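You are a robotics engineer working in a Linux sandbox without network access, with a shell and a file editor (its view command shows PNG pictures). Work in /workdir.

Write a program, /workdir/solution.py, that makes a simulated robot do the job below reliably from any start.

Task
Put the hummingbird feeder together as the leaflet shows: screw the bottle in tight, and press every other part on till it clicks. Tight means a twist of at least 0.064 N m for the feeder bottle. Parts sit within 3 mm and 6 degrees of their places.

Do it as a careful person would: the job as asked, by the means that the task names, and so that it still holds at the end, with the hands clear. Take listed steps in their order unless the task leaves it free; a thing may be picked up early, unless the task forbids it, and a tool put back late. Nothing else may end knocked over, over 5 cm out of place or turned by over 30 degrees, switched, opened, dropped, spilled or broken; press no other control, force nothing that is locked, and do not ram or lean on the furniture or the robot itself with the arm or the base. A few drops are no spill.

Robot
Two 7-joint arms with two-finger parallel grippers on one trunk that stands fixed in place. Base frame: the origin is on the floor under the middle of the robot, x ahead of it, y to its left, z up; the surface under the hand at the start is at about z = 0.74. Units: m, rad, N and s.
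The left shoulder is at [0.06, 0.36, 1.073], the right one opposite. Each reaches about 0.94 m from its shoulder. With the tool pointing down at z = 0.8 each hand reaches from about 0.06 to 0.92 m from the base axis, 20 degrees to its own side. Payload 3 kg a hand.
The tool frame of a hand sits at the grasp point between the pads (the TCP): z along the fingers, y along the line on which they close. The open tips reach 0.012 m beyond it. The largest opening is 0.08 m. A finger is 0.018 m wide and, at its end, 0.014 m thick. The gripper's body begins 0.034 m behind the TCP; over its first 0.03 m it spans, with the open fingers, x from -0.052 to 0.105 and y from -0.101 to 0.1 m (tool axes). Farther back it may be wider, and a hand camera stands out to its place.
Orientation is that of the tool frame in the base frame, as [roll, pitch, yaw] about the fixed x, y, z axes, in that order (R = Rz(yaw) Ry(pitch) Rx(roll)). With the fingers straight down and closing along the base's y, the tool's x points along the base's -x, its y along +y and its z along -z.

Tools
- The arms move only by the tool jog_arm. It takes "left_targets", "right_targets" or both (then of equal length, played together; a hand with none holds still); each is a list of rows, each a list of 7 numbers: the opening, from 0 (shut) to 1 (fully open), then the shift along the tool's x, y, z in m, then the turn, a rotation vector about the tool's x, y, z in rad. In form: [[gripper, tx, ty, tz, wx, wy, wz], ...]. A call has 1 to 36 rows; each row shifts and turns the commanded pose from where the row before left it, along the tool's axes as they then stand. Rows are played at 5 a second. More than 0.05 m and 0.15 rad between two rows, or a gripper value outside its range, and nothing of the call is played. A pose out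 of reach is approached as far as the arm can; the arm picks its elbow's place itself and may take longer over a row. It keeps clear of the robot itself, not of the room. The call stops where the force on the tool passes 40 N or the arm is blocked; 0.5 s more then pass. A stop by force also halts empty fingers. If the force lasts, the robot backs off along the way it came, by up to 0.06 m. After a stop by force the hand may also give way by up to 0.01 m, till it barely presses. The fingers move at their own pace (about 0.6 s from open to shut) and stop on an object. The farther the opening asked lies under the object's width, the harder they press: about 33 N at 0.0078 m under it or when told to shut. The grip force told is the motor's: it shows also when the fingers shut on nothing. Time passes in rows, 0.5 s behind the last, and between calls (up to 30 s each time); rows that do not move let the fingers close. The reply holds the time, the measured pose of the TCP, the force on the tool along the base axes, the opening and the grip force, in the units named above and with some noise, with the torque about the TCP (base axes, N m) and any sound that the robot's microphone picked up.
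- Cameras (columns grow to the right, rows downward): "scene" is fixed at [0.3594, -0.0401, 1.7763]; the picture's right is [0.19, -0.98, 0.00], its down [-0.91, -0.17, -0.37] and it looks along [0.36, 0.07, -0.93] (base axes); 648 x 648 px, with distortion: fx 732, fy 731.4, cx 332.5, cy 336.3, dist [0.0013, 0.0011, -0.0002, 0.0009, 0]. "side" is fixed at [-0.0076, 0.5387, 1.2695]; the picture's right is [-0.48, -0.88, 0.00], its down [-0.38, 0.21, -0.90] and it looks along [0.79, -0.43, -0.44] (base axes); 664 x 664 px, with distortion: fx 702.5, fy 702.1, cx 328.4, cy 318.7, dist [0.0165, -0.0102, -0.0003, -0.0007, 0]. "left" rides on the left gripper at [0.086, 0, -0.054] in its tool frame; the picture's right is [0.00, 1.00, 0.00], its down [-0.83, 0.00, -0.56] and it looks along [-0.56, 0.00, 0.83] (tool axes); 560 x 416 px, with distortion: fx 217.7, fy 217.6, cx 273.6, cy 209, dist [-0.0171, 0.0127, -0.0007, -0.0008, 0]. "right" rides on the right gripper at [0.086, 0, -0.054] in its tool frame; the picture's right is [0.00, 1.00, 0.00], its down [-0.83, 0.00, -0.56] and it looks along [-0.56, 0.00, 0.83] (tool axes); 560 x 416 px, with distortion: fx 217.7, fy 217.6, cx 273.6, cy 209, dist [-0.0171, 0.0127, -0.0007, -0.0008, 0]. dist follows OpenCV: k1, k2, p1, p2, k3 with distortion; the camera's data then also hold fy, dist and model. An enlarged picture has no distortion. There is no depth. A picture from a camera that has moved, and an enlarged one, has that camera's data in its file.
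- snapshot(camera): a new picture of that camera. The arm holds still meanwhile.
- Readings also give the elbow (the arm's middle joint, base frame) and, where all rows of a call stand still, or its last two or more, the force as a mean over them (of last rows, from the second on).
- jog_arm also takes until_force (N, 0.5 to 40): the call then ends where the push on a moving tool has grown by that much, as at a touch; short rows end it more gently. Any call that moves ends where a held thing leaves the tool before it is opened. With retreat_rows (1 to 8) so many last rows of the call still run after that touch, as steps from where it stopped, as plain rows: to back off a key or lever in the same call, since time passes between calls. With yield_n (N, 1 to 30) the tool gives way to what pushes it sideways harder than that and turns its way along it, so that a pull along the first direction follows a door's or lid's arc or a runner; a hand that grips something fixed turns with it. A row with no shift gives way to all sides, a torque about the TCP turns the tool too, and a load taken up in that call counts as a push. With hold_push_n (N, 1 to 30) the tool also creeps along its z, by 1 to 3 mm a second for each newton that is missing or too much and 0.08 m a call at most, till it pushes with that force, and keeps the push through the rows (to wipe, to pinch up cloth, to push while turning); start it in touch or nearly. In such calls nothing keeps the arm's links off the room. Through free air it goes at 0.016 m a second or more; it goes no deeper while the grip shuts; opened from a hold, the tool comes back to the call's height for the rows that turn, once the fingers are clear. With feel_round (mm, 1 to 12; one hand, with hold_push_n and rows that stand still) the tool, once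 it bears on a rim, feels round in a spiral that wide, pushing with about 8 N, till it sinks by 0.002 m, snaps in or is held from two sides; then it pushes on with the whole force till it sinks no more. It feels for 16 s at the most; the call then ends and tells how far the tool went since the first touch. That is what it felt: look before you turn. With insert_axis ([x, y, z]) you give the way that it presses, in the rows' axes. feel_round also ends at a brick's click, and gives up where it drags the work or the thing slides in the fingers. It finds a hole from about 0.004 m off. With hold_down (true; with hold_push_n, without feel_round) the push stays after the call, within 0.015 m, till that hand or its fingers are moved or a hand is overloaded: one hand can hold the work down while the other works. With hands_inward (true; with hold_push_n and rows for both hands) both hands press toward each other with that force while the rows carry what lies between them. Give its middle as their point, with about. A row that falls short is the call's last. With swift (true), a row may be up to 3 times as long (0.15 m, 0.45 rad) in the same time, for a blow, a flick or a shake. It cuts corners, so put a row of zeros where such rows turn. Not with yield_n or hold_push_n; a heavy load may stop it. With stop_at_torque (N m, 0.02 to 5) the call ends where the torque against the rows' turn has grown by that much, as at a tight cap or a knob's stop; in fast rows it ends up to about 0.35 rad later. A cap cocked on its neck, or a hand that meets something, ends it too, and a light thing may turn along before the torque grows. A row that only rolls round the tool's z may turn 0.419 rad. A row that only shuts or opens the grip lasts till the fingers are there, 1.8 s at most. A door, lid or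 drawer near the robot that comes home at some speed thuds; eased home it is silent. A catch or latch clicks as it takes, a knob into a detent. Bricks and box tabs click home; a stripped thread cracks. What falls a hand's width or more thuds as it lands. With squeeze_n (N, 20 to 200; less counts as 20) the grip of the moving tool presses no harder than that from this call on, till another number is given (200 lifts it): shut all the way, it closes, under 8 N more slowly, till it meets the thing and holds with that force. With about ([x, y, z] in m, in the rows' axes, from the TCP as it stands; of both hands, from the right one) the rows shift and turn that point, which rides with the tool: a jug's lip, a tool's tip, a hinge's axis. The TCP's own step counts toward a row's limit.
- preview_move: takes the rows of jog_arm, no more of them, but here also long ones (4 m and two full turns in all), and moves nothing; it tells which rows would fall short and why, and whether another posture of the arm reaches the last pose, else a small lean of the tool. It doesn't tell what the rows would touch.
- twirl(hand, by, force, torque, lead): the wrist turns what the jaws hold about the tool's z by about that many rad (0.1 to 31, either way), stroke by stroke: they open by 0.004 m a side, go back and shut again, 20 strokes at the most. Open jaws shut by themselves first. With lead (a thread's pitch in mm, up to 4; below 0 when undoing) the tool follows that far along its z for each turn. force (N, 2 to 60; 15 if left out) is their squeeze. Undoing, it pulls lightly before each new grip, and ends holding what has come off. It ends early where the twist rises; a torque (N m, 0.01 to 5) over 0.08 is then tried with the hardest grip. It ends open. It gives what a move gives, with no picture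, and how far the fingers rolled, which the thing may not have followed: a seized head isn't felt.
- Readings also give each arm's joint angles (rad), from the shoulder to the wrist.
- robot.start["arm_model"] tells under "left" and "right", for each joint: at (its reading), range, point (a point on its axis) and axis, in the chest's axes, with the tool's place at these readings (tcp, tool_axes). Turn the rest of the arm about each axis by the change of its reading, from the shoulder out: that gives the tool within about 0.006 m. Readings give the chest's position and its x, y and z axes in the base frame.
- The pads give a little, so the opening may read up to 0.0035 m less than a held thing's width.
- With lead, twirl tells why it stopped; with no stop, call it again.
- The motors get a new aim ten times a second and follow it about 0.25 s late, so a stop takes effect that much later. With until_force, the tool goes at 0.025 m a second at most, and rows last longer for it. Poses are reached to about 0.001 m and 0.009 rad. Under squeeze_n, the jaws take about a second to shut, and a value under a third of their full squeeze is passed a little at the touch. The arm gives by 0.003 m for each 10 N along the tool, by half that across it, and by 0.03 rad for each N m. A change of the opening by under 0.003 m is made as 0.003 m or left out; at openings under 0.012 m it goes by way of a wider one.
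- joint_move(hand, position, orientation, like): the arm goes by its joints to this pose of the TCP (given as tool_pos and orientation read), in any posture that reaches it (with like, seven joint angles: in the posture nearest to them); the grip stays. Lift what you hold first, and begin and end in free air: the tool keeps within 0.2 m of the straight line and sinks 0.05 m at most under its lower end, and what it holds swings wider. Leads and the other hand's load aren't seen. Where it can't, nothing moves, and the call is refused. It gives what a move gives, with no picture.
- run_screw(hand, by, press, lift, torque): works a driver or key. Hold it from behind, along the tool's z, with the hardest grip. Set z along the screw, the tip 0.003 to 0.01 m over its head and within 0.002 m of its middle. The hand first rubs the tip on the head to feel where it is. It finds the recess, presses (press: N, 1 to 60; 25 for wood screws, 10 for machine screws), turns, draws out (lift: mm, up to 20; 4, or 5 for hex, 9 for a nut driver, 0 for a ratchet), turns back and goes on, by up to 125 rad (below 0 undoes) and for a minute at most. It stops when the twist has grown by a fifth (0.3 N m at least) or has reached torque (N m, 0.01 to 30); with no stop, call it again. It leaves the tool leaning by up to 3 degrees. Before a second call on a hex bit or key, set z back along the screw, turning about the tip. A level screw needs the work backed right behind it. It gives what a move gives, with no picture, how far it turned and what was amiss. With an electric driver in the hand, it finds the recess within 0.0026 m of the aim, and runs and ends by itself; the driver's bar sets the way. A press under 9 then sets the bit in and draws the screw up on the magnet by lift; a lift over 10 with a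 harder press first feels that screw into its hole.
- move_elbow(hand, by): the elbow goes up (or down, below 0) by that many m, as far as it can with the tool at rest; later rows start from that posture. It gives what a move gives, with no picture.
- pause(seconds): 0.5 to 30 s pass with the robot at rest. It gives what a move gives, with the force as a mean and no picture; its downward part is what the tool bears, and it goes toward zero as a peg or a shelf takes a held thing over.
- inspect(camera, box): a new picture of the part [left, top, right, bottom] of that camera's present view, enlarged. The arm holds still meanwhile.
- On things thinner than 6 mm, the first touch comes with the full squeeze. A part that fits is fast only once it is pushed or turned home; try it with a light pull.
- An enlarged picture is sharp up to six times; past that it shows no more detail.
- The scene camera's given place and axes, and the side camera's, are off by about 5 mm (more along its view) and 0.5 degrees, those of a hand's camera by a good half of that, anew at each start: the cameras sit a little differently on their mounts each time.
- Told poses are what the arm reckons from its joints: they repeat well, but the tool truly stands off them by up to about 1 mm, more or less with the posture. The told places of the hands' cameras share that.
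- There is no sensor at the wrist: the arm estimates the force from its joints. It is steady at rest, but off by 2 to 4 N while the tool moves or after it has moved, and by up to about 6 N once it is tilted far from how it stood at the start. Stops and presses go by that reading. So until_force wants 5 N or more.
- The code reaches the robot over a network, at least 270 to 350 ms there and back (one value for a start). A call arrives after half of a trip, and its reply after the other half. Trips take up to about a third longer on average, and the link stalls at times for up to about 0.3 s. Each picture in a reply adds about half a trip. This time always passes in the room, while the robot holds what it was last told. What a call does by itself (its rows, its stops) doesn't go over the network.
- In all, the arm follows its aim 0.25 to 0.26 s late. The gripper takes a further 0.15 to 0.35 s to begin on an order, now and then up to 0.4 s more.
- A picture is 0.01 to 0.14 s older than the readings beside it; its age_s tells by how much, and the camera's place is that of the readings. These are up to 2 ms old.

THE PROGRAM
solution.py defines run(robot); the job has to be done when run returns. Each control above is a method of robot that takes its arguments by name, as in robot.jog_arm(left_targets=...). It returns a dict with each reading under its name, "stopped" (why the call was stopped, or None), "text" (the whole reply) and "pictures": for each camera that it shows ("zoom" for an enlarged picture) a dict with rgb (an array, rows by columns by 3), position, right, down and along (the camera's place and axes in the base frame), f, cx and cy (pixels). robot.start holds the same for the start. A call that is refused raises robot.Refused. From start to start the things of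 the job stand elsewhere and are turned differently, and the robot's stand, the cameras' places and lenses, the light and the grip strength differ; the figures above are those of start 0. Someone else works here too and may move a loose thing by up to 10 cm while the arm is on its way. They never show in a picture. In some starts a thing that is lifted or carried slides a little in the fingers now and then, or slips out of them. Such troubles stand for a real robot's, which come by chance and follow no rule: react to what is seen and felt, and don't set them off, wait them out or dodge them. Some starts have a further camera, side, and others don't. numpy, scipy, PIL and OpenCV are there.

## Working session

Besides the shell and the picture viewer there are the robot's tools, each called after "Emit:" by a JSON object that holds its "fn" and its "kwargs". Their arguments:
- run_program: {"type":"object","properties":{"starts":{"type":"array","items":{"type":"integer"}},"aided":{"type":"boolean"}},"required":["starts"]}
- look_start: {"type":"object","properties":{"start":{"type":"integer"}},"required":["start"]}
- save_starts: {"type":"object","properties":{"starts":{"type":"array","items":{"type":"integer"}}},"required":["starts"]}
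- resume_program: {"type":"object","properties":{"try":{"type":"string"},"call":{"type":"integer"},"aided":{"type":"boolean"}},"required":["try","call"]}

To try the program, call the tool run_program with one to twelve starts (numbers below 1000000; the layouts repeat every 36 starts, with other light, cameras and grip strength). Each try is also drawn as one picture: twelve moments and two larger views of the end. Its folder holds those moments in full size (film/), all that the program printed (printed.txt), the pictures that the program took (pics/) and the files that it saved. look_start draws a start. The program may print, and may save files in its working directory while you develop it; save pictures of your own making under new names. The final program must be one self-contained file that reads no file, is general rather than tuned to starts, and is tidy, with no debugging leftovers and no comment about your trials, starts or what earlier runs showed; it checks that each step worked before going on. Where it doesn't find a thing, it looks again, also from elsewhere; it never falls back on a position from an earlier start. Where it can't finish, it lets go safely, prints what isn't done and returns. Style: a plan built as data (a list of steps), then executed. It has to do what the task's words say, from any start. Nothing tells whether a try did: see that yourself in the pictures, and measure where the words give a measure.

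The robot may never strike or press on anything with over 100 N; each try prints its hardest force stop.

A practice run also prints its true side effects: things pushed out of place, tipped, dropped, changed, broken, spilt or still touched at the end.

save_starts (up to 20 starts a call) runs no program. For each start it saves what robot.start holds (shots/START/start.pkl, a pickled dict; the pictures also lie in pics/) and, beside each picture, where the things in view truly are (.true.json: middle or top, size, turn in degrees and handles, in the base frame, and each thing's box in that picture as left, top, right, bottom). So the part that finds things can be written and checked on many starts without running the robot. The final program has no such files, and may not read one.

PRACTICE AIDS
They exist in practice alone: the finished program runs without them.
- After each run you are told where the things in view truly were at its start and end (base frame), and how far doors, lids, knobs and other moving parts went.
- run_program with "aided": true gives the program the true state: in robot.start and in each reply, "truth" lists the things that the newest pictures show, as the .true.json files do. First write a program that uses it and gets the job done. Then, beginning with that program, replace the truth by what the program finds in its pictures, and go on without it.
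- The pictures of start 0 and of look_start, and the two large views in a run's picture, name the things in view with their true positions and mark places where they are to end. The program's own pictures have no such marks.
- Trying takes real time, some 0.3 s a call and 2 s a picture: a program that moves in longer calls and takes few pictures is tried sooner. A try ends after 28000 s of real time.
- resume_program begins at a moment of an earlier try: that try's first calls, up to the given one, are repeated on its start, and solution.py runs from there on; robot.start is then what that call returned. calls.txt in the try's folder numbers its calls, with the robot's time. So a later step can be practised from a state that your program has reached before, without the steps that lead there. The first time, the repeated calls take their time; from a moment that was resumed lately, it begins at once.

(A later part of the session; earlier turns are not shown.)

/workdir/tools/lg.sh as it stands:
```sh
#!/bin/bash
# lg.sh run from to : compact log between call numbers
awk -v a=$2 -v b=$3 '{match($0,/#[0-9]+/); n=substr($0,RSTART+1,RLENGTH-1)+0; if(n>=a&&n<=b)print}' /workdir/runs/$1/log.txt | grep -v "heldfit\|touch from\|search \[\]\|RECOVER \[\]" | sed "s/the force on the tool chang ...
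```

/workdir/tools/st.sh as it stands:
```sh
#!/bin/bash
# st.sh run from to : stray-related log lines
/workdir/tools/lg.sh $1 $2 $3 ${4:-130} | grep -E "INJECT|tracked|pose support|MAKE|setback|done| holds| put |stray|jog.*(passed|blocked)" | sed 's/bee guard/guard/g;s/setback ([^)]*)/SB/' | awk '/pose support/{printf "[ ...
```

Emit:
{"fn": "run_program", "kwargs": {"starts": [27,28,29,30], "aided": true}}

```text
start 27: the program ran to its end; ended at 8808 s after 3929 calls; force stops 0; side effects: none; picture: runs/029_start27/film.png
truly, at the start (base frame, m): nectar dish middle [0.754, 0.037, 0.761], turned 71.0 degrees; feeder cover middle [0.78, 0.3, 0.752], turned -83.0 degrees; feeder flower middle [0.525, 0.215, 0.749], turned 130.0 degrees; bee guard middle [0.709, -0.322, 0.748], turned -120.0 degrees; feeder flower middle [0.652, 0.247, 0.749], turned -80.0 degrees; bee guard middle [0.557, -0.308, 0.748], turned 159.0 degrees; feeder flower middle [0.584, 0.088, 0.749], turned 29.0 degrees; bee guard middle [0.699, -0.276, 0.748], turned -157.0 degrees; feeder flower middle [0.584, 0.167, 0.749], turned 16.0 degrees; bee guard middle [0.614, -0.347, 0.748], turned 62.0 degrees; feeder bottle middle [0.604, -0.134, 0.768], turned -48.0 degrees; hanger cap middle [0.805, -0.281, 0.76], turned -137.0 degrees; leaflet middle [1.004, 0.068, 0.873], turned -91.0 degrees; draining peg middle [0.772, -0.179, 0.761], turned -90.0 degrees
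truly, at the end (base frame, m): nectar dish middle [0.685, -0.002, 0.761], turned 50.0 degrees; feeder cover middle [0.685, -0.002, 0.77], turned -130.0 degrees; feeder flower middle [0.525, 0.215, 0.749], turned 130.0 degrees; bee guard middle [0.706, -0.344, 0.748], turned -158.0 degrees; feeder flower middle [0.652, 0.247, 0.749], turned -80.0 degrees; bee guard middle [0.557, -0.308, 0.748], turned 159.0 degrees; feeder flower middle [0.723, -0.034, 0.776], turned 29.0 degrees; bee guard middle [0.803, -0.436, 0.748], turned -174.0 degrees; feeder flower middle [0.584, 0.167, 0.749], turned 16.0 degrees; bee guard middle [0.723, -0.034, 0.787], turned 79.0 degrees; feeder bottle middle [0.685, -0.002, 0.843], turned 155.0 degrees; hanger cap middle [0.85, -0.594, 0.759], turned 123.0 degrees; draining peg middle [0.771, -0.18, 0.761], turned -90.0 degrees
setback (set the bottle into the dish): injected drop of the bottle (far)
setback (press the hanger cap on): injected drop of the hanger cap (far)
setback (press the hanger cap on): the hanger cap lies out of reach
setback (press the hanger cap on): the hanger cap lies out of reach
setback (press the hanger cap on): the hanger cap lies out of reach
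setback (press the hanger cap on): no hanger cap is in sight
setback (press the hanger cap on): the hanger cap lies out of reach
setback (press the hanger cap on): the hanger cap lies out of reach
setback (press the hanger cap on): the hanger cap lies out of reach
setback (press the hanger cap on): no hanger cap is in sight
setback (press the hanger cap on): the hanger cap lies out of reach
setback (press the hanger cap on): the hanger cap lies out of reach
setback (press the hanger cap on): the hanger cap lies out of reach
setback (press the hanger cap on): no hanger cap is in sight
setback (press the hanger cap on): the hanger cap lies out of reach
setback (press the hanger cap on): the hanger cap lies out of reach
setback (press the hanger cap on): the hanger cap lies out of reach
setback (press the hanger cap on): no hanger cap is in sight
setback (press the hanger cap on): the hanger cap lies out of reach
setback (press the hanger cap on): the hanger cap lies out of reach
setback (press the hanger cap on): the hanger cap lies out of reach
setback (press the hanger cap on): no hanger cap is in sight
setback (press the hanger cap on): the hanger cap lies out of reach
setback (press the hanger cap on): the hanger cap lies out of reach
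setback (press the hanger cap on): the hanger cap lies out of reach
setback (press the hanger cap on): no hanger cap is in sight
setback (press the hanger cap on): the hanger cap lies out of reach
setback (press the hanger cap on): the hanger cap lies out of reach
setback (press the hanger cap on): the hanger cap lies out of reach
setback (press the hanger cap on): no hanger cap is in sight
setback (press the hanger cap on): the hanger cap lies out of reach
setback (press the hanger cap on): the hanger cap lies out of reach
setback (press the hanger cap on): the hanger cap lies out of reach
not done: press the hanger cap on; take the hands away

start 28: the program ran to its end; ended at 2365 s after 1101 calls; force stops 0; side effects: feeder bottle on the floor; picture: runs/029_start28/film.png
truly, at the start (base frame, m): nectar dish middle [0.678, -0.023, 0.761], turned 94.0 degrees; feeder cover middle [0.742, 0.215, 0.752], turned 164.0 degrees; feeder flower middle [0.576, 0.207, 0.749], turned 148.0 degrees; bee guard middle [0.532, -0.197, 0.748], turned 121.0 degrees; feeder flower middle [0.575, 0.467, 0.749], turned 63.0 degrees; bee guard middle [0.757, -0.347, 0.748], turned 117.0 degrees; feeder flower middle [0.554, 0.344, 0.749], turned -40.0 degrees; bee guard middle [0.608, -0.266, 0.748], turned -148.0 degrees; feeder flower middle [0.679, 0.443, 0.749], turned -140.0 degrees; bee guard middle [0.929, -0.29, 0.748], turned -95.0 degrees; feeder bottle middle [0.813, -0.128, 0.768], turned 69.0 degrees; hanger cap middle [0.699, -0.388, 0.76], turned 141.0 degrees; draining peg middle [0.744, -0.231, 0.761], turned -99.0 degrees
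truly, at the end (base frame, m): nectar dish middle [0.652, -0.031, 0.761], turned 94.0 degrees; feeder cover middle [0.652, -0.031, 0.77], turned 94.0 degrees; feeder flower middle [0.701, -0.028, 0.776], turned -145.0 degrees; bee guard middle [0.532, -0.197, 0.748], turned 121.0 degrees; feeder flower middle [0.575, 0.467, 0.749], turned 63.0 degrees; bee guard middle [0.757, -0.347, 0.748], turned 117.0 degrees; feeder flower middle [0.554, 0.344, 0.749], turned -40.0 degrees; bee guard middle [0.701, -0.028, 0.787], turned -115.0 degrees; feeder flower middle [0.679, 0.443, 0.749], turned -140.0 degrees; bee guard middle [0.929, -0.29, 0.748], turned -95.0 degrees; feeder bottle middle [0.36, -0.581, 0.028], turned -60.0 degrees; hanger cap middle [0.699, -0.388, 0.76], turned 141.0 degrees; draining peg middle [0.744, -0.23, 0.761], turned -99.0 degrees
setback (stand the bottle on the draining peg): the bottle is not as it was
setback (set the bottle into the dish): injected drop of the bottle (near)
setback (set the bottle into the dish): no bottle is in sight
setback (set the bottle into the dish): no bottle is in sight
setback (set the bottle into the dish): no bottle is in sight
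setback (set the bottle into the dish): no bottle is in sight
setback (set the bottle into the dish): no bottle is in sight
setback (set the bottle into the dish): no bottle is in sight
setback (set the bottle into the dish): no bottle is in sight
not done: set the bottle into the dish; screw the bottle tight; press the hanger cap on; take the hands away

start 29: the program ran to its end; ended at 1954 s after 922 calls; force stops 0; side effects: drain peg was pushed out of place; picture: runs/029_start29/film.png
truly, at the start (base frame, m): nectar dish middle [0.751, 0.143, 0.761], turned -15.0 degrees; feeder cover middle [0.809, 0.375, 0.752], turned -79.0 degrees; feeder flower middle [0.556, 0.067, 0.749], turned -36.0 degrees; bee guard middle [0.589, -0.003, 0.748], turned 50.0 degrees; feeder flower middle [0.595, 0.517, 0.749], turned 47.0 degrees; bee guard middle [0.623, -0.256, 0.748], turned -139.0 degrees; feeder flower middle [0.56, 0.202, 0.749], turned 157.0 degrees; bee guard middle [0.864, -0.129, 0.748], turned -108.0 degrees; feeder flower middle [0.581, 0.406, 0.749], turned -54.0 degrees; bee guard middle [0.74, -0.257, 0.748], turned -33.0 degrees; feeder bottle middle [0.688, -0.274, 0.768], turned -75.0 degrees; hanger cap middle [0.827, -0.217, 0.76], turned -116.0 degrees; draining peg middle [0.772, -0.079, 0.761], turned -90.0 degrees
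truly, at the end (base frame, m): nectar dish middle [0.779, -0.26, 0.771], turned 178.0 degrees; feeder cover middle [0.781, -0.26, 0.78], turned 101.0 degrees; feeder flower middle [0.734, -0.271, 0.795], turned -170.0 degrees; bee guard middle [0.735, -0.271, 0.805], turned -91.0 degrees; feeder flower middle [0.595, 0.517, 0.749], turned 47.0 degrees; bee guard middle [0.623, -0.256, 0.748], turned -139.0 degrees; feeder flower middle [0.56, 0.202, 0.749], turned 157.0 degrees; bee guard middle [0.875, -0.142, 0.748], turned -123.0 degrees; feeder flower middle [0.581, 0.406, 0.749], turned -54.0 degrees; bee guard middle [0.74, -0.257, 0.748], turned -33.0 degrees; feeder bottle middle [0.794, -0.263, 0.859], turned 119.0 degrees; hanger cap middle [0.581, -0.349, 0.76], turned -87.0 degrees
aining peg
setback (set the bottle into the dish): the bottle did not slide over the draining peg
setback (set the bottle into the dish): the bottle did not slide over the draining peg
setback (set the bottle into the dish): no bottle is in sight
setback (set the bottle into the dish): the bottle cannot be brought over the draining peg
setback (set the bottle into the dish): the bottle cannot be brought over the draining peg
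setback (set the bottle into the dish): the bottle cannot be brought over the draining peg
setback (set the bottle into the dish): no bottle is in sight
setback (set the bottle into the dish): the bottle cannot be brought over the draining peg
setback (set the bottle into the dish): the bottle cannot be brought over the draining peg
setback (set the bottle into the dish): the bottle cannot be brought over the draining peg
setback (set the bottle into the dish): the right arm stopped in row 11 (right hand): the arm was blocked (for
setback (set the bottle into the dish): the bottle cannot be brought over the draining peg
setback (set the bottle into the dish): the bottle cannot be brought over the draining peg
setback (set the bottle into the dish): the bottle cannot be brought over the draining peg
setback (set the bottle into the dish): the right arm stopped in row 9 (right hand): the arm was blocked; the 
setback (set the bottle into the dish): the bottle cannot be brought over the draining peg
setback (set the bottle into the dish): the bottle cannot be brought over the draining peg
setback (set the bottle into the dish): the bottle cannot be brought over the draining peg
setback (set the bottle into the dish): the right arm stopped in row 6 (right hand): the arm was blocked; the 
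setback (set the bottle into the dish): the bottle cannot be brought over the draining peg
setback (set the bottle into the dish): the bottle cannot be brought over the draining peg
setback (set the bottle into the dish): the bottle cannot be brought over the draining peg
setback (set the bottle into the dish): the right arm stopped in row 10 (right hand): the arm was blocked (for
setback (set the bottle into the dish): the bottle cannot be brought over the draining peg
setback (set the bottle into the dish): the bottle cannot be brought over the draining peg
setback (set the bottle into the dish): the bottle cannot be brought over the draining peg
not done: set the bottle into the dish; screw the bottle tight; press the hanger cap on; take the hands away

start 30: the program ran to its end; ended at 1434 s after 658 calls; force stops 0; side effects: none; picture: runs/029_start30/film.png
truly, at the start (base frame, m): nectar dish middle [0.701, 0.097, 0.761], turned 91.0 degrees; feeder cover middle [0.712, 0.337, 0.752], turned -167.0 degrees; feeder flower middle [0.562, 0.033, 0.749], turned 106.0 degrees; bee guard middle [0.657, -0.389, 0.748], turned 81.0 degrees; feeder flower middle [0.561, 0.496, 0.749], turned -5.0 degrees; bee guard middle [0.625, -0.192, 0.748], turned 132.0 degrees; feeder flower middle [0.562, 0.24, 0.749], turned -160.0 degrees; bee guard middle [0.604, -0.08, 0.748], turned -85.0 degrees; feeder flower middle [0.555, 0.428, 0.749], turned -32.0 degrees; bee guard middle [0.884, 0.073, 0.748], turned 14.0 degrees; feeder bottle middle [0.734, -0.035, 0.768], turned 129.0 degrees; hanger cap middle [0.663, -0.248, 0.76], turned -122.0 degrees; draining peg middle [0.814, -0.124, 0.761], turned -76.0 degrees
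truly, at the end (base frame, m): nectar dish middle [0.629, 0.071, 0.761], turned 92.0 degrees; feeder cover middle [0.629, 0.071, 0.77], turned -178.0 degrees; feeder flower middle [0.679, 0.073, 0.776], turned 76.0 degrees; bee guard middle [0.657, -0.389, 0.748], turned 81.0 degrees; feeder flower middle [0.561, 0.496, 0.749], turned -5.0 degrees; bee guard middle [0.625, -0.192, 0.748], turned 132.0 degrees; feeder flower middle [0.562, 0.24, 0.749], turned -160.0 degrees; bee guard middle [0.679, 0.073, 0.787], turned -118.0 degrees; feeder flower middle [0.555, 0.428, 0.749], turned -32.0 degrees; bee guard middle [0.884, 0.073, 0.748], turned 14.0 degrees; feeder bottle middle [0.629, 0.071, 0.851], turned 119.0 degrees; hanger cap middle [0.663, -0.248, 0.76], turned -122.0 degrees
setback (set the bottle into the dish): injected drop of the bottle (seat)
setback (set the bottle into the dish): the bottle is not as it was
setback (set the bottle into the dish): the bottle is not as it was
setback (set the bottle into the dish): the bottle is not as it was
setback (set the bottle into the dish): the bottle is not as it was
setback (set the bottle into the dish): the bottle is not as it was
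setback (set the bottle into the dish): the bottle is not as it was
setback (set the bottle into the dish): the bottle is not as it was
not done: set the bottle into the dish; screw the bottle tight; press the hanger cap on; take the hands away
```

```bash
cd /workdir; grep -h "slipped out" runs/0{19,21,23,25,26,27,28,29}_*/log.txt | sed 's/.*setback (\([^)]*\)): the \(.*\) slipped.*/\2 | \1/; s/[0-9] on/on/' | sort | uniq -c; tools/st.sh 029_start29 100 420 | cut -c1-220 | head -50
```

```text
      6 bee guard | press bee guard on
      1 bee guard | set the dish where both hands can work
      2 bottle | press bee guard on
      1 bottle | set the bottle into the dish
      2 bottle | stand the bottle on the draining peg
      4 cover | press the cover on
      1 dish | set the dish where both hands can work
      6 flower | press flower on
      1 hanger cap | press the hanger cap on
#101] done: press the cover on
#112] holds 0.0307 at [ 0.2562 -0.0147 13.5004] lean 0 spin 0.71
#123] done: press flower 1 on
#136] holds 0.0166 at [-0.266 0.0131 14.0996] lean 0 spin 0.91
#145] done: press guard 1 on
#154] holds 0.0371 at [ 2.0537 0.111 15.8691] lean 7 spin -1.49
#159] put hanger cap [ 0.5799 -0.35 ]
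#159] done: lay the hanger cap ready
#170] holds 0.055 at [109.1038 -0.1383 45.0127] lean 20 spin 0.83
#181] done: stand the bottle on the draining peg
#189] holds 0.055 at [ -0.5813 -0.1218 127.2991] lean 0 spin 1.46
#191] INJECT seat bottle
#193] SB: injected drop of the bottle (seat)
<[ 0.613 -0.0613] 1.00> [q 0.19] <[ 0.613 -0.0613] 1.00> <[ 0.6442 -0.0685] 0.98> [q 0.21] <[ 0.5738 -0.0255] 0.98> [q 0.36] <[ 0.6368 -0.0121] 0.98> [q 0.35] <bottle [0.8 0.07] 1.00> <[ 0.8 -0.25] 1.00> <bottle [0.64 0.
#387] SB: the bottle is not as it was
<[ 0.6126 -0.0646] 1.00> [q 0.22] <[ 0.6126 -0.0646] 1.00> 
```

```bash
cd /workdir; ls; wc -l src/*.py; cat build.sh; ls runs | tail -20
```

```text
build.sh
dev
pics
runs
shots
solution.py
src
start0
tools
  207 src/a_shapes.py
  444 src/b_vision.py
  164 src/c_arm.py
  186 src/d_bench.py
  131 src/d_stray.py
  356 src/e_hands.py
  423 src/f_job.py
 1911 total
#!/bin/bash
cd /workdir; cat src/*.py > solution.py; [ "$1" = dev ] && cat dev/trace.py >> solution.py; python3 -m pyflakes solution.py 2>/dev/null; python3 -c "import solution"; wc -l solution.py
025_start20
025_start21
025_start22
025_start23
025_start24
025_start25
025_start26
026_start2
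026_start23
027_start2
027_start23
027_start5
028_start2
028_start23
028_start5
028_start9
029_start27
029_start28
029_start29
029_start30
```

```bash
cd /workdir; cat src/a_shapes.py src/b_vision.py
```

```text
"""Puts the hummingbird feeder together in the leaflet's order.

The hand cameras find the parts by colour and measure them by their outlines. The job is a list of
steps (make_plan) that run() carries out one by one; a step that fails is tried again after a new look.
Poses are 4 x 4 matrices in the base frame, in metres.
"""
import re
from dataclasses import dataclass, field, replace

import cv2
import numpy as np
from scipy import ndimage
from scipy.optimize import differential_evolution
from scipy.spatial.distance import cdist
from scipy.spatial.transform import Rotation

TABLE = 0.74
QUARTER = np.pi / 2
UP = np.array([0.0, 0.0, 1.0])


class Setback(Exception):
    """Something did not go as meant; the step can be tried again. It may name a thing that got lost."""

    def __init__(self, message, lost=None):
        super().__init__(message)
        self.lost = lost


# ---------------------------------------------------------------- geometry

def pose(place=(0, 0, 0), turn=(0, 0, 0)):
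    matrix = np.eye(4)
    matrix[:3, :3] = Rotation.from_rotvec(turn).as_matrix()
    matrix[:3, 3] = place
    return matrix


def upright(xy, yaw=0.0, z=TABLE):
    return pose((xy[0], xy[1], z), (0, 0, yaw))


def shifted(frame, shift):
    return pose(shift) @ frame


def placed(frame, place):
    return shifted(frame, place - frame[:3, 3])


def at_height(frame, z):
    return shifted(frame, (z - frame[2, 3]) * UP)


def apply(frame, points):
    return np.asarray(points) @ frame[:3, :3].T + frame[:3, 3]


def heading(vector):
    return np.arctan2(vector[1], vector[0])


def length(vector):
    return np.linalg.norm(vector, axis=-1)


def slant(frame):
    """The angle between the z axis of a frame and the vertical."""
    return np.arccos(np.clip(frame[2, 2], -1, 1))


def wrap(angle, period=2 * np.pi):
    return (angle + period / 2) % period - period / 2


def polar(radius, angle, z=0.0):
    return np.array([radius * np.cos(angle), radius * np.sin(angle), z])


def lathe(profile, sides=48, at=(0, 0, 0)):
    """The corners of a convex round body, from its (radius, height) pairs in mm."""
    angles = np.arange(sides) * 2 * np.pi / sides
    return np.array([polar(r, a, z) + at for r, z in profile for a in angles]) / 1000


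def box(xs, ys, zs):
    return np.array([(x, y, z) for x in xs for y in ys for z in zs], float)


def hoop(radius, tube, z, sides):
    ball = [(tube * np.cos(a), tube * np.sin(a)) for a in np.radians([-75, -45, -15, 15, 45, 75])]
    knots = [lathe(ball, 12, polar(radius, k * 2 * np.pi / sides, z)) for k in range(sides)]
    return [np.vstack((knots[k - 1], knots[k])) for k in range(sides)]


# ---------------------------------------------------------------- the parts

@dataclass(frozen=True, eq=False)
class Kind:
    """A kind of part as convex pieces. Its frame has z along its axis, from its foot."""
    name: str
    count: int
    colour: str
    radius: float       # of its footprint
    height: float
    waist: float        # its width where it is gripped
    ledge: float        # how far over its foot the fingertips stay
    fold: int           # how often its look repeats round its axis
    outline: tuple      # pieces whose edges show
    filling: tuple = ()  # pieces that only hide edges

    @property
    def period(self):
        return 2 * np.pi / self.fold


SEAT_RADIUS = 0.0505    # of the circle on which the cover's four pegs stand
PEG_HOLES = 0.0195      # their height over the cover's foot
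ON_PEG = 0.0143         # the height of the bottle's mouth when it stands on the draining peg

DISH = Kind('dish', 1, 'red', 0.101, 0.042, 0.036, 0.018, 4,
            (lathe([(67.8, 0), (70, 24.3)], 96), *hoop(97.06, 3.3, 12.35, 24),
             *(apply(pose(turn=(0, 0, (k + 0.5) * QUARTER)), box((66, 97), (-3.6, 3.6), (9.3, 15.3)) / 1000)
               for k in range(4))),
            (lathe([(18, 0), (18, 42)]),))
COVER = Kind('cover', 1, 'red', 0.074, 0.025, 0.044, 0.0125, 4,
             (lathe([(73.6, 0), (74, 10.25)], 96),),
             (lathe([(22, 0), (22, 25)]),
              *(lathe([(5, 0), (5, 20)], 12, polar(SEAT_RADIUS * 1000, k * QUARTER)) for k in range(4))))
FLOWER = Kind('flower', 4, 'white', 0.0165, 0.0185, 0.0316, 0.002, 5,
              (*(lathe([(8.71, 3), (8.71, 11.15)], 24, polar(7.82, k * 2 * np.pi / 5)) for k in range(5)),
               lathe([(5.58, 5), (5.58, 17.5), (4.3, 18.8)], 24)),
              (lathe([(9, 0), (9, 10)], 24),))
GUARD = Kind('bee guard', 4, 'yellow', 0.009, 0.0165, 0.018, 0.002, 6,
             (lathe([(9, 0), (9, 9.2)]),),
             (lathe([(8.3, 9), (7, 13), (4, 15.8), (1, 16.7)], 24),))
CAP = Kind('hanger cap', 1, 'red', 0.019, 0.04, 0.0378, 0.003, 2,
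           (lathe([(18.9, 0), (18.9, 17.3)]),),
           (lathe([(16, 17.3), (11, 22), (11, 35), (5, 41)], 24),))
PEG = Kind('draining peg', 1, 'tan', 0.04, 0.042, 0.019, 0.017, 1,
           (lathe([(39.9, 0), (39.9, 11.9), (37.5, 14.3)], 96), lathe([(9.5, 10), (9.5, 37.9), (7, 42)], 24)))
BOTTLE = Kind('bottle', 1, 'blue', 0.028, 0.153, 0.056, 0.115, 1,
              (lathe([(13.5, 0), (13.5, 32.8)]),
               lathe([(13.5, 32.8), (27.6, 54), (27.6, 136.5), (23.7, 140.4)]),
               lathe([(7.8, 140), (7.8, 152.5)], 24)))
KINDS = (DISH, COVER, FLOWER, GUARD, CAP, PEG, BOTTLE)


def tipped(kind, middle, foot, tilt, spin=0.0):
    """The pose of a part that is tilted about its middle, with its foot toward a heading."""
    return pose(middle, foot * UP) @ pose(turn=(0, -tilt, 0)) @ pose(-kind.height / 2 * UP, spin * UP)


def lying(xy, neck):
    return tipped(BOTTLE, (xy[0], xy[1], TABLE + BOTTLE.radius), neck, QUARTER)


@dataclass(eq=False)
class Thing:
    kind: Kind
    pose: np.ndarray
    doubt: float = 0.001    # how far its place may be off
    sightings: int = 1
    fitted: list = field(default_factory=list)      # the parts on it, posed in its frame

    @property
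    def middle(self):
        return apply(self.pose, (0, 0, self.kind.height / 2))

    @property
    def xy(self):
        return self.middle[:2]

    @property
    def yaw(self):
        return heading(self.pose[:, 0])

    @property
    def lies(self):
        return self.kind is BOTTLE and slant(self.pose) > 0.8

    def at(self, frame):
        return replace(self, pose=frame)

    def moved(self, frame):
        return self.at(frame @ self.pose)

    def settled(self):
        """The nearest pose in which it can rest: on the table or, for the upright bottle, on the peg."""
        if self.lies:
            return lying(self.xy, heading(-self.pose[:, 2]))
        return upright(self.xy, self.yaw, TABLE + ON_PEG * (self.kind is BOTTLE))

    def shape(self):
        """Its kind, together with the parts on it."""
        shape = replace(self.kind, outline=list(self.kind.outline), filling=list(self.kind.filling))
        for part in self.fitted:
            if part.kind is COVER:
                shape = replace(shape, waist=COVER.waist, ledge=part.pose[2, 3] + COVER.ledge)
            edges = shape.outline if part.kind is COVER else shape.filling
            edges.extend(apply(part.pose, piece) for piece in part.kind.outline)
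            shape.filling.extend(apply(part.pose, piece) for piece in part.kind.filling)
        return shape

    def pieces(self):
        shape = self.shape()
        return [apply(self.pose, piece) for piece in shape.outline + shape.filling]


# ---------------------------------------------------------------- pictures

CELL = 0.0025           # maps of the table: rows run along x, columns along y
CORNER = np.array([0.0, -1.05])
GRID = np.stack(np.meshgrid(np.arange(500), np.arange(780), indexing='ij'), -1) * CELL + CORNER


def cells(points):
    """Where points lie in a map, as an index."""
    index = np.rint((np.asarray(points)[..., :2] - CORNER) / CELL).astype(int)
    return np.clip(index[..., 0], 0, GRID.shape[0] - 1), np.clip(index[..., 1], 0, GRID.shape[1] - 1)


def disc(radius):
    reach = int(round(radius / CELL))
    return cv2.getStructuringElement(cv2.MORPH_ELLIPSE, (2 * reach + 1, 2 * reach + 1))


def fill_hull(canvas, corners, value):
    corners = np.rint(np.clip(corners, -3e4, 3e4) * 16).astype(np.int32)
    cv2.fillConvexPoly(canvas, cv2.convexHull(corners), value, cv2.LINE_8, 4)


def sample(image, pixels):
    spots = pixels.astype(np.float32).reshape(len(pixels), -1, 2)
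    values = cv2.remap(image, spots[..., 0], spots[..., 1], cv2.INTER_LINEAR, borderMode=cv2.BORDER_REPLICATE)
    return values.reshape(*pixels.shape[:-1], 3)


def ramp(x, low, high):
    return np.clip((x - low) / (high - low), 0, 1)


def tint(rgb):
    """Red over green, blue over green and brightness, as logarithms."""
    rgb = rgb + np.float32(8)
    return np.log(np.stack((rgb[..., 0] / rgb[..., 1], rgb[..., 2] / rgb[..., 1], rgb.sum(-1)), -1))


def table_tint(rgb):
    """The commonest pale green of a picture: the table, as this camera shows it in this light."""
    tints = tint(cv2.blur(rgb.astype(np.float32), (5, 5))).reshape(-1, 3)
    tints = tints[(tints[:, 2] > 4.8) & (tints[:, 0] < -0.05) & (tints[:, 1] < -0.15)]
    middle = np.array([-0.14, -0.3])
    for spread in (0.2, 0.1, 0.06, 0.04):
        alike = tints[length(tints[:, :2] - middle) < spread]
        middle = np.median(alike[:, :2], 0)
    return np.median(alike, 0)


def against_table(rgb, table):
    """The tints of a picture, taken against the table's as the light changes slowly across it."""
    tints = tint(rgb) - table.astype(np.float32)
    coarse = cv2.resize(tints, None, fx=0.25, fy=0.25, interpolation=cv2.INTER_AREA)
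    usable = cv2.resize(rgb, coarse.shape[1::-1], interpolation=cv2.INTER_AREA)[..., ::2].max(-1) < 235
    drift = np.zeros_like(coarse)
    for _ in range(5):
        alike = (usable & np.all(np.abs(coarse - drift) < (0.06, 0.1, 0.5), -1))[..., None].astype(np.float32)
        blurred = cv2.GaussianBlur(np.dstack((coarse * alike, alike)), (0, 0), 5)
        drift = np.clip(blurred[..., :3] / (blurred[..., 3:] + 0.003), (-0.15, -0.25, -0.5), (0.15, 0.25, 0.3))
    return tints - cv2.resize(drift.astype(np.float32), rgb.shape[1::-1])


COLOURS = {             # how well a tint, taken against the table's, matches: 0 to 1
    'table': lambda r, b, light: ramp(-abs(r), -0.12, -0.07) * ramp(-abs(b), -0.22, -0.12) * ramp(light, -1, -0.7),
    'red': lambda r, b, light: ramp(r, 0.5, 0.9) * ramp(r + b, -0.2, 0.2),
    'white': lambda r, b, light: ramp(r, 0.04, 0.11) * ramp(-r, -0.7, -0.45) * ramp(b, 0.03, 0.1)
    * ramp(light, -0.8, -0.4),
    'yellow': lambda r, b, light: ramp(-b, 0.6, 1.0) * ramp(r, 0.05, 0.15) * ramp(-r, -1, -0.8),
    'tan': lambda r, b, light: ramp(r, 0.1, 0.2) * ramp(-r, -0.9, -0.7) * ramp(-b, -0.08, 0.04) * ramp(b, -1, -0.8),
    'blue': lambda r, b, light: ramp(b - r, 0.1, 0.26) * ramp(-r, -0.06, 0) * ramp(light, -1.4, -1),
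    'bluer': lambda r, b, light: 6 * (b - r),   # unbounded: the clear bottle tints whatever is behind it
}


def finger_pieces(gap):
    """The fingers as convex pieces in the tool frame."""
    pieces = []
    for side in (-1, 1):
        inner = side * gap / 2
        knuckle = box((-0.0095, 0.0095), (inner, inner + side * 0.017), (-0.007,))
        pieces.append(np.vstack((knuckle, box((-0.009, 0.009), (inner, inner + side * 0.014), (0.012,)))))
        pieces.append(np.vstack((knuckle, box((-0.011, 0.011), (inner, inner + side * 0.028), (-0.034,)))))
    return pieces


@dataclass
class Eye:
    """A hand camera: its pose in the tool frame, and how it shows the table."""
    mount: np.ndarray
    table: np.ndarray


class View:
    """A picture of a hand camera."""

    def __init__(self, picture, eye, tool, gap, load=None):
        self.eye, self.tool = eye, tool
        self.rgb = cv2.GaussianBlur(picture['rgb'].astype(np.float32), (0, 0), 0.7)
        self.tints = against_table(self.rgb, eye.table)
        self.size = np.array(self.rgb.shape[1::-1])
        self.focal = np.array([picture['f'], picture.get('fy', picture['f'])])
        self.centre = np.array([picture['cx'], picture['cy']])
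        self.distortion = picture.get('dist', (0, 0, 0, 0))[:4]
        palm = box((-0.03, 0.03), (-0.1, 0.1), (-0.034, -0.05))
        hand = self.covers(apply(tool, p) for p in (palm, *finger_pieces(gap), *(load.pieces() if load else ())))
        self.clear = cv2.distanceTransform(1 - hand, cv2.DIST_L2, 3) > self.focal[0] * 0.02

    @property
    def origin(self):
        return apply(self.tool, self.eye.mount[:3, 3])

    def project(self, points, mount=None):
        camera = self.tool @ (self.eye.mount if mount is None else mount)
        local = (points - camera[:3, 3]) @ camera[:3, :3]
        x, y = np.moveaxis(np.clip(local[..., :2] / np.maximum(local[..., 2:], 1e-4), -4, 4), -1, 0)
        k1, k2, p1, p2 = self.distortion
        r2 = x * x + y * y
        gain = 1 + k1 * r2 + k2 * r2 * r2
        bent = (x * gain + 2 * p1 * x * y + p2 * (r2 + 2 * x * x), y * gain + 2 * p2 * x * y + p1 * (r2 + 2 * y * y))
        return np.stack(bent, -1) * self.focal + self.centre

    def within(self, mask, pixels):
        index = np.rint(np.clip(pixels, 0, self.size - 1)).astype(int)
        return np.all((pixels > 2) & (pixels < self.size - 3), -1) & mask[index[..., 1], index[..., 0]]

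    def shows(self, pixels):
        return self.within(self.clear, pixels)

    def match(self, colour, pixels):
        return COLOURS[colour](*np.moveaxis(sample(self.tints, pixels), -1, 0))

    def covers(self, pieces):
        """The mask of the pixels that these convex pieces cover."""
        mask = np.zeros(self.rgb.shape[:2], np.uint8)
        for piece in pieces:
            fill_hull(mask, self.project(piece), 1)
        return mask

    def on_level(self, point, z):
        """Where the line of sight through a point passes the height z."""
        ray = point - self.origin
        return self.origin + ray * (z - self.origin[2]) / ray[2]


# ---------------------------------------------------------------- measuring a part by its outline

def outline_samples(view, kind, frame, held):
    """Points of the part (in its own frame) on its outline in this view, their pixels and outward normals."""
    beside = view.covers(apply(frame, piece) for piece in kind.outline + kind.filling) == 0
    drawn = [view.project(apply(frame, piece)) for piece in kind.outline]
    step = np.clip(np.ptp(np.vstack(drawn), axis=0).max() / 40, 1.5, 8)
    found = []
    for piece, corners in zip(kind.outline, drawn):
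        ring = cv2.convexHull(corners.astype(np.float32), returnPoints=False)[:, 0]
        sides = corners[np.roll(ring, -1)] - corners[ring]
        marks = np.r_[0, np.cumsum(length(sides))]
        along = np.arange(step / 2, marks[-1], max(step, marks[-1] / 600))
        side = np.searchsorted(marks, along, 'right') - 1
        part = ((along - marks[side]) / length(sides[side]))[:, None]
        points = piece[ring[side]] * (1 - part) + piece[np.roll(ring, -1)[side]] * part
< truncated 70 characters >h(sides[side])[:, None]])
    points, normals = np.hsplit(np.vstack(found), [3])
    pixels = view.project(apply(frame, points))
    keep = view.within(beside & (view.clear | held), pixels + 2.5 * normals)
    return points[keep], pixels[keep], normals[keep]


def likeness(view, kind, frame, pixels):
    """How much more these pixels look like what lies inside the part's outline than like its surroundings."""
    body = view.covers(apply(frame, piece) for piece in kind.outline + kind.filling)
    depth = cv2.distanceTransform(body, cv2.DIST_L2, 3) - cv2.distanceTransform(1 - body, cv2.DIST_L2, 3)
    weights, densities = np.float32((14, 14, 6)), []
    tints = sample(view.tints, pixels).reshape(-1, 3) * weights
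    for low, high in ((0.1, 1), (-0.7, -0.1)):
        examples = view.tints[(depth >= low * depth.max()) & (depth <= high * depth.max())] * weights
        examples = examples[::len(examples) // 200 + 1]
        densities.append(np.mean((1 + cdist(tints, examples, 'sqeuclidean')) ** -3, 1))
    return (densities[0] / (densities[0] + densities[1])).reshape(pixels.shape[:-1])


def find_edges(view, kind, frame, search, held):
    """Looks along the outline's normals for where the part's colour ends."""
    points, pixels, normals = outline_samples(view, kind, frame, held)
    if len(points) < 8:
        return None
    scale = view.focal[0] / length(apply(frame, points) - view.origin)
    reach, width = int(search * np.median(scale)) + 2, 3 if np.median(scale) < 5000 else 5
    steps = np.arange(-reach - width, reach + width + 1)
    lines = pixels[:, None] + steps[None, :, None] * normals[:, None]
    if kind.colour == 'white':      # white takes on whatever light or shade falls on it
        inside = ramp(likeness(view, kind, frame, lines), 0.2, 0.8)
    else:
        inside = view.match('bluer' if kind.colour == 'blue' else kind.colour, lines)
    total = np.c_[np.zeros(len(lines)), np.cumsum(inside, 1)]
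    at = np.arange(width, len(steps) - width)
    drop = (total[:, at] - total[:, at - width] - total[:, at + width + 1] + total[:, at + 1]) / width
    best = np.argmax(np.minimum(drop, 0.9 + 0.1 * np.sqrt(np.abs(drop))) - 0.15 * np.abs(steps[at]) / reach, 1)
    rows = np.arange(len(best))
    window = sample(view.rgb, lines[rows[:, None], at[best, None] + np.arange(-width, width + 1)])
    contrast = window[:, :1] - window[:, -1:]
    inner = ((window - window[:, -1:]) * contrast).sum(2) / ((contrast ** 2).sum(2) + 1e-6)
    offset = steps[at[best]] - width + np.clip(inner, 0, 1).sum(1) - 0.5
    sharp = drop[rows, best] > 0.55
    edges = pixels + offset[:, None] * normals
    return dict(view=view, points=points[sharp], edges=edges[sharp], normals=normals[sharp], scale=scale[sharp],
                tried=len(points))


ON_TABLE = (0.01, 0.01, 0.0003, 0.002, 0.002, 0.3)
CAMERA_PLAY = (0.003, 0.003, 0.004, 0.006, 0.006, 0.006)


def fit(views, thing, play=ON_TABLE, axes=None, search=0.006, held=False, calibrate=False):
    """Fits a part's pose to its outline in some views and returns it with the share of the outline that agrees.

    play is how far the pose may be off: three shifts and three turns about its middle, in the given axes.
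    With calibrate, the camera's mount is fitted too and comes as a third value.
    """
    pivot = pose(thing.middle)
    pivot[:3, :3] = np.eye(3) if axes is None else axes
    rest = np.linalg.inv(pivot) @ thing.pose
    spread = np.r_[play, CAMERA_PLAY if calibrate else []]
    guess = np.zeros(len(spread))
    no_spin = np.eye(3) - np.outer(rest[:3, 2], rest[:3, 2]) * (thing.kind not in (DISH, FLOWER))

    def unpack(x):
        mount = views[0].eye.mount
        return pivot @ pose(x[:3], no_spin @ x[3:6]) @ rest, mount @ pose(x[6:9], x[9:]) if calibrate else mount

    def misses(x, found):
        frame, mount = unpack(x)
        return np.concatenate([((e['view'].project(apply(frame, e['points']), mount) - e['edges'])
                                * e['normals']).sum(1) / e['scale'] for e in found])

    support, shape = 0.0, thing.shape()
    for width in np.geomspace(search, 0.001, 6):
        frame, mount = unpack(guess)
        found = []
        for view in views:
            seen_at = view.tool @ view.eye.mount @ np.linalg.inv(view.tool @ mount) @ frame
            found.append(find_edges(view, shape, seen_at, width, held))
        if any(e is None or len(e['points']) < 6 for e in found):
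            support = 0.0
            break
        scale = np.concatenate([e['scale'] for e in found])
        weight = np.concatenate([np.full(len(e['scale']), min(1, 60 / len(e['scale']))) for e in found])
        noise = 0.0002 + 0.3 / scale
        for _ in range(2):
            miss = misses(guess, found)
            slope = np.array([misses(guess + 1e-5 * unit, found) - miss for unit in np.eye(len(guess))]) / 1e-5
            trust = weight / noise ** 2 / (1 + (miss / (0.3 * width + 0.3 / scale)) ** 2)
            guess = guess - np.linalg.solve((slope * trust) @ slope.T + np.diag(spread ** -2),
                                            slope @ (trust * miss) + guess * spread ** -2)
        support = np.sum(np.abs(misses(guess, found)) < 0.0006 + 1 / scale) / sum(e['tried'] for e in found)
    frame, mount = unpack(guess)
    return (frame, support, mount) if calibrate else (frame, support)


MARKS = {               # the points of a part that tell how it is turned: spokes, peg holes, ribs and ring
    DISH: [polar(r, (k + 0.5) * QUARTER + a, 0.013) for k in range(4) for r in np.linspace(0.074, 0.092, 7)
           for a in (-0.03, 0, 0.03)],
    COVER: [polar(SEAT_RADIUS, k * QUARTER, 0.019) + polar(0.0028 * (j > 0), j * np.pi / 4)
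            for k in range(4) for j in range(9)],
    GUARD: [polar(0.008 * np.cos(a), k * np.pi / 3, 0.0085 + 0.008 * np.sin(a)) for k in range(6)
            for a in (0.5, 0.7, 0.9, 1.1)],
    CAP: [(0.0087 * np.cos(a), 0, 0.03 + 0.0087 * np.sin(a)) for a in np.linspace(-0.8, np.pi + 0.8, 20)],
}


def turn_to_marks(view, thing):
    """A part's pose, turned about its axis till its marks lie where the picture has them."""
    kind, frame = thing.kind, thing.pose
    if kind not in MARKS:
        return frame
    phases = np.linspace(-np.pi, np.pi, 120, endpoint=False)
    turned = [frame @ pose(turn=(0, 0, phase / kind.fold)) for phase in phases]
    pixels = view.project(np.array([apply(option, MARKS[kind]) for option in turned]))
    seen = view.shows(pixels)
    score = np.log(sample(view.rgb, pixels)[..., 0] + 8)
    if kind is COVER:
        score = score.reshape(len(turned), 4, -1)
        score = np.clip(np.sort(score[..., 1:], -1)[..., 1] - score[..., 0], -0.1, 0.6)
        seen = seen.reshape(len(turned), 4, -1).all(-1)
    if kind is CAP:
        score = view.match('yellow', pixels)
    if kind is DISH:
        score = view.match('red', pixels)
        all_but_spokes = [piece for piece in thing.pieces() if len(piece) > 8]
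        seen &= view.within(cv2.dilate(view.covers(all_but_spokes), np.ones((3, 3))) == 0, pixels)
    score = (score * seen).sum(1) / np.maximum(seen.sum(1), seen.shape[1] / (12 if kind is DISH else 3))
    crest = np.maximum(score - 0.7 * score.max() - 0.3 * np.median(score), 0)
    crest *= np.cos(phases - phases[np.argmax(score)]) > 0.3
    return frame @ pose(turn=(0, 0, np.angle(crest @ np.exp(1j * phases)) / kind.fold))


def find_hole(view, frame, point):
    """The shift from a point of a frame to a dark dot beside it; no shift if there is no such dot."""
    shifts = box(*[np.linspace(-0.008, 0.008, 41)] * 2, (0,))
    dot = [polar(0.003 * (k > 0), k * np.pi / 4) + point for k in range(9)]
    light = sample(view.tints, view.project(apply(frame, shifts[:, None] + dot)))[..., 2]
    depth = light[:, 1:].min(1) - light[:, 0]
    near = length(shifts - shifts[np.argmax(depth)]) < 0.003
    darkness = np.maximum(np.median(light[near, 0]) - light[near, 0], 1e-6)
    return darkness @ shifts[near] / darkness.sum() * (depth.max() > 0.45)


def turn_to_pegs(view, frame):
    """The cover's pose, turned by a little till the holes in its pegs lie where the picture has them."""
    turns = []
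    for peg in (polar(SEAT_RADIUS, k * QUARTER, PEG_HOLES) for k in range(4)):
        shift = find_hole(view, frame, peg)
        if shift.any() and abs(length((peg + shift)[:2]) - SEAT_RADIUS) < 0.002:
            turns.append(np.cross(peg, shift)[2] / SEAT_RADIUS ** 2)
    return frame @ pose(turn=np.mean(turns or 0) * UP)


def best_of(fits):
    return max(fits, key=lambda result: result[1])


def measure(view, thing, search=0.006):
    """The pose of a part that lies about where it is thought to, and how well that fits the picture."""
    kind = thing.kind
    frame, support = fit([view], thing, search=search)
    if kind is DISH:
        turned = thing.at(turn_to_marks(view, thing.at(frame)))
        return best_of([(frame, support), fit([view], turned, search=search / 2)])
    if kind is FLOWER:
        centred = thing.pose @ pose(find_hole(view, thing.pose, kind.height * UP))
        starts = [centred @ pose(turn=(0, 0, k * kind.period / 4)) for k in range(4)]
        frame, support = best_of([(frame, support), *(fit([view], thing.at(start), search=0.003) for start in starts)])
    return turn_to_marks(view, thing.at(frame)), support


# ---------------------------------------------------------------- finding parts

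PATTERNS = {            # rings round a part's middle: inner and outer radius, least and most of its colour
    DISH: ((0.0, 0.065, 0.45, 1), (0.095, 0.1, 0.55, 1), (0.108, 0.12, 0, 0.3)),
    COVER: ((0.025, 0.072, 0.75, 1), (0.08, 0.1, 0, 0.25)),
    PEG: ((0.0, 0.038, 0.55, 1), (0.048, 0.06, 0, 0.25)),
    CAP: ((0.0, 0.018, 0.6, 1), (0.029, 0.04, 0, 0.3)),
    FLOWER: ((0.0, 0.014, 0.55, 1), (0.025, 0.036, 0, 0.2)),
    GUARD: ((0.0, 0.008, 0.45, 1), (0.018, 0.028, 0, 0.2)),
}


def largest_patch(mask):
    _, labels, stats, _ = cv2.connectedComponentsWithStats(mask.astype(np.uint8))
    return labels == 1 + np.argmax(np.r_[stats[1:, cv2.CC_STAT_AREA], 0])


def convex_patch(mask):
    hull = np.zeros(mask.shape, np.uint8)
    if mask.any():
        fill_hull(hull, np.argwhere(mask)[:, ::-1], 1)
    return hull > 0


def room_inside(mask):
    """For each cell, how far it is to the rim of the mask."""
    return cv2.distanceTransform(mask.astype(np.uint8), cv2.DIST_L2, 5) * CELL


class Sight:
    """What a wide view shows, laid out as a map of the table."""
    LEVEL = TABLE + 0.009

    def __init__(self, view):
        self.view = view
        pixels = view.project(np.dstack((GRID, np.full(GRID.shape[:2], self.LEVEL))))
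        self.obliquity = length(GRID - view.origin[:2]) / (view.origin[2] - TABLE)
        self.seen = view.shows(pixels) & (self.obliquity < 2.2)
        tints = np.moveaxis(sample(view.tints, pixels), -1, 0)
        self.layers = {name: colour(*tints) * self.seen for name, colour in COLOURS.items()}
        self.bare = self.layers['table'] > 0.5

    def band(self, colour, inner, outer):
        """The share of a colour in a ring round each cell, and the share of that ring that is in sight."""
        ring = (length(np.moveaxis(np.indices(disc(outer).shape), 0, -1) - len(disc(outer)) // 2) * CELL)
        ring = ((ring >= inner) & (ring <= outer)).astype(np.float32)
        seen, coloured = (cv2.filter2D(x.astype(np.float32), -1, ring / ring.sum())
                          for x in (self.seen, self.layers[colour]))
        return np.clip(coloured / np.maximum(seen, 0.05), 0, 1), seen

    def peaks(self, kind):
        """Where the colours lie as they do round a part of this kind."""
        small = kind.radius < 0.03
        good, score = self.obliquity < 1.5, 0
        for inner, outer, least, most in PATTERNS[kind]:
            share, seen = self.band(kind.colour, inner, outer)
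            good &= (share >= least) & (share <= most) & (seen > (0.75 if small else 0.4))
            score = score + (share if least else -share)
        good &= self.band('table', inner, outer)[0] > 0.3
        if kind is GUARD:
            good &= self.band('red', 0, 0.02)[0] < 0.15
        if small:
            _, labels, stats, _ = cv2.connectedComponentsWithStats((self.layers[kind.colour] > 0.4).astype(np.uint8))
            spans = np.r_[0, stats[1:, 2:4].max(1)] * CELL
            good &= (cv2.dilate(spans[labels], disc(0.005)) < 0.09) | (kind is CAP)
        score = cv2.GaussianBlur(score, (0, 0), 1)
        good &= score >= cv2.dilate(score, disc(min(kind.radius, 0.02)))
        return GRID[good][np.argsort(-score[good])]

    def bottles(self):
        """For each patch that may be the bottle, some poses to try."""
        blue = cv2.morphologyEx((self.layers['blue'] > 0.5).astype(np.uint8), cv2.MORPH_CLOSE, disc(0.008))
        count, labels = cv2.connectedComponents(cv2.morphologyEx(blue, cv2.MORPH_OPEN, disc(0.008)))
        for label in range(1, count):
            patch = GRID[labels == label]
            if 0.003 < len(patch) * CELL ** 2 < 0.025:
                centre = np.r_[patch.mean(0), self.LEVEL]
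                middle = self.view.on_level(centre, TABLE + BOTTLE.radius)
                axis = heading(np.linalg.eigh(np.cov(patch.T))[1][:, 1])
                poses = [lying(middle + polar(0.012, axis + end), axis + end + skew)
                         for end in (0, np.pi) for skew in (0, -0.2, 0.2)]
                if self.view.origin[2] > TABLE + 0.25:
                    poses.append(upright(self.view.on_level(centre, TABLE + 0.12), 0, TABLE + ON_PEG))
                yield [Thing(BOTTLE, frame) for frame in poses]

    def lacks(self, thing):
        """Whether the table shows bare where this thing should be."""
        spot = length(GRID - thing.xy) < 0.6 * thing.kind.radius + thing.doubt + 0.004
        return self.bare[spot].mean() > 0.8 and self.layers[thing.kind.colour][spot].mean() < 0.02

    def things(self, kinds, fitted):
        """The parts that this view shows on the table, the larger first; the dish bears the fitted ones."""
        found = []
        for kind in sorted(kinds, key=lambda k: -k.radius):
            blank = Thing(kind, pose(), fitted=fitted if kind is DISH else [])
            guesses = self.bottles() if kind is BOTTLE else ([blank.at(upright(xy))] for xy in self.peaks(kind))
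            for options in guesses:
                if kind is not BOTTLE and any(length(options[0].xy - t.xy) < t.kind.radius for t in found):
                    continue
                frame, support = options[0].pose, 1
                if kind not in (FLOWER, GUARD):
                    search = 0.016 if kind is BOTTLE else 0.006
                    frame, support = best_of(measure(self.view, option, search) for option in options)
                if support > 0.5:
                    doubt = 0.025 * length(frame[:3, 3] - self.view.origin)
                    found.append(replace(blank, pose=blank.at(frame).settled(), doubt=doubt))
        return found
```

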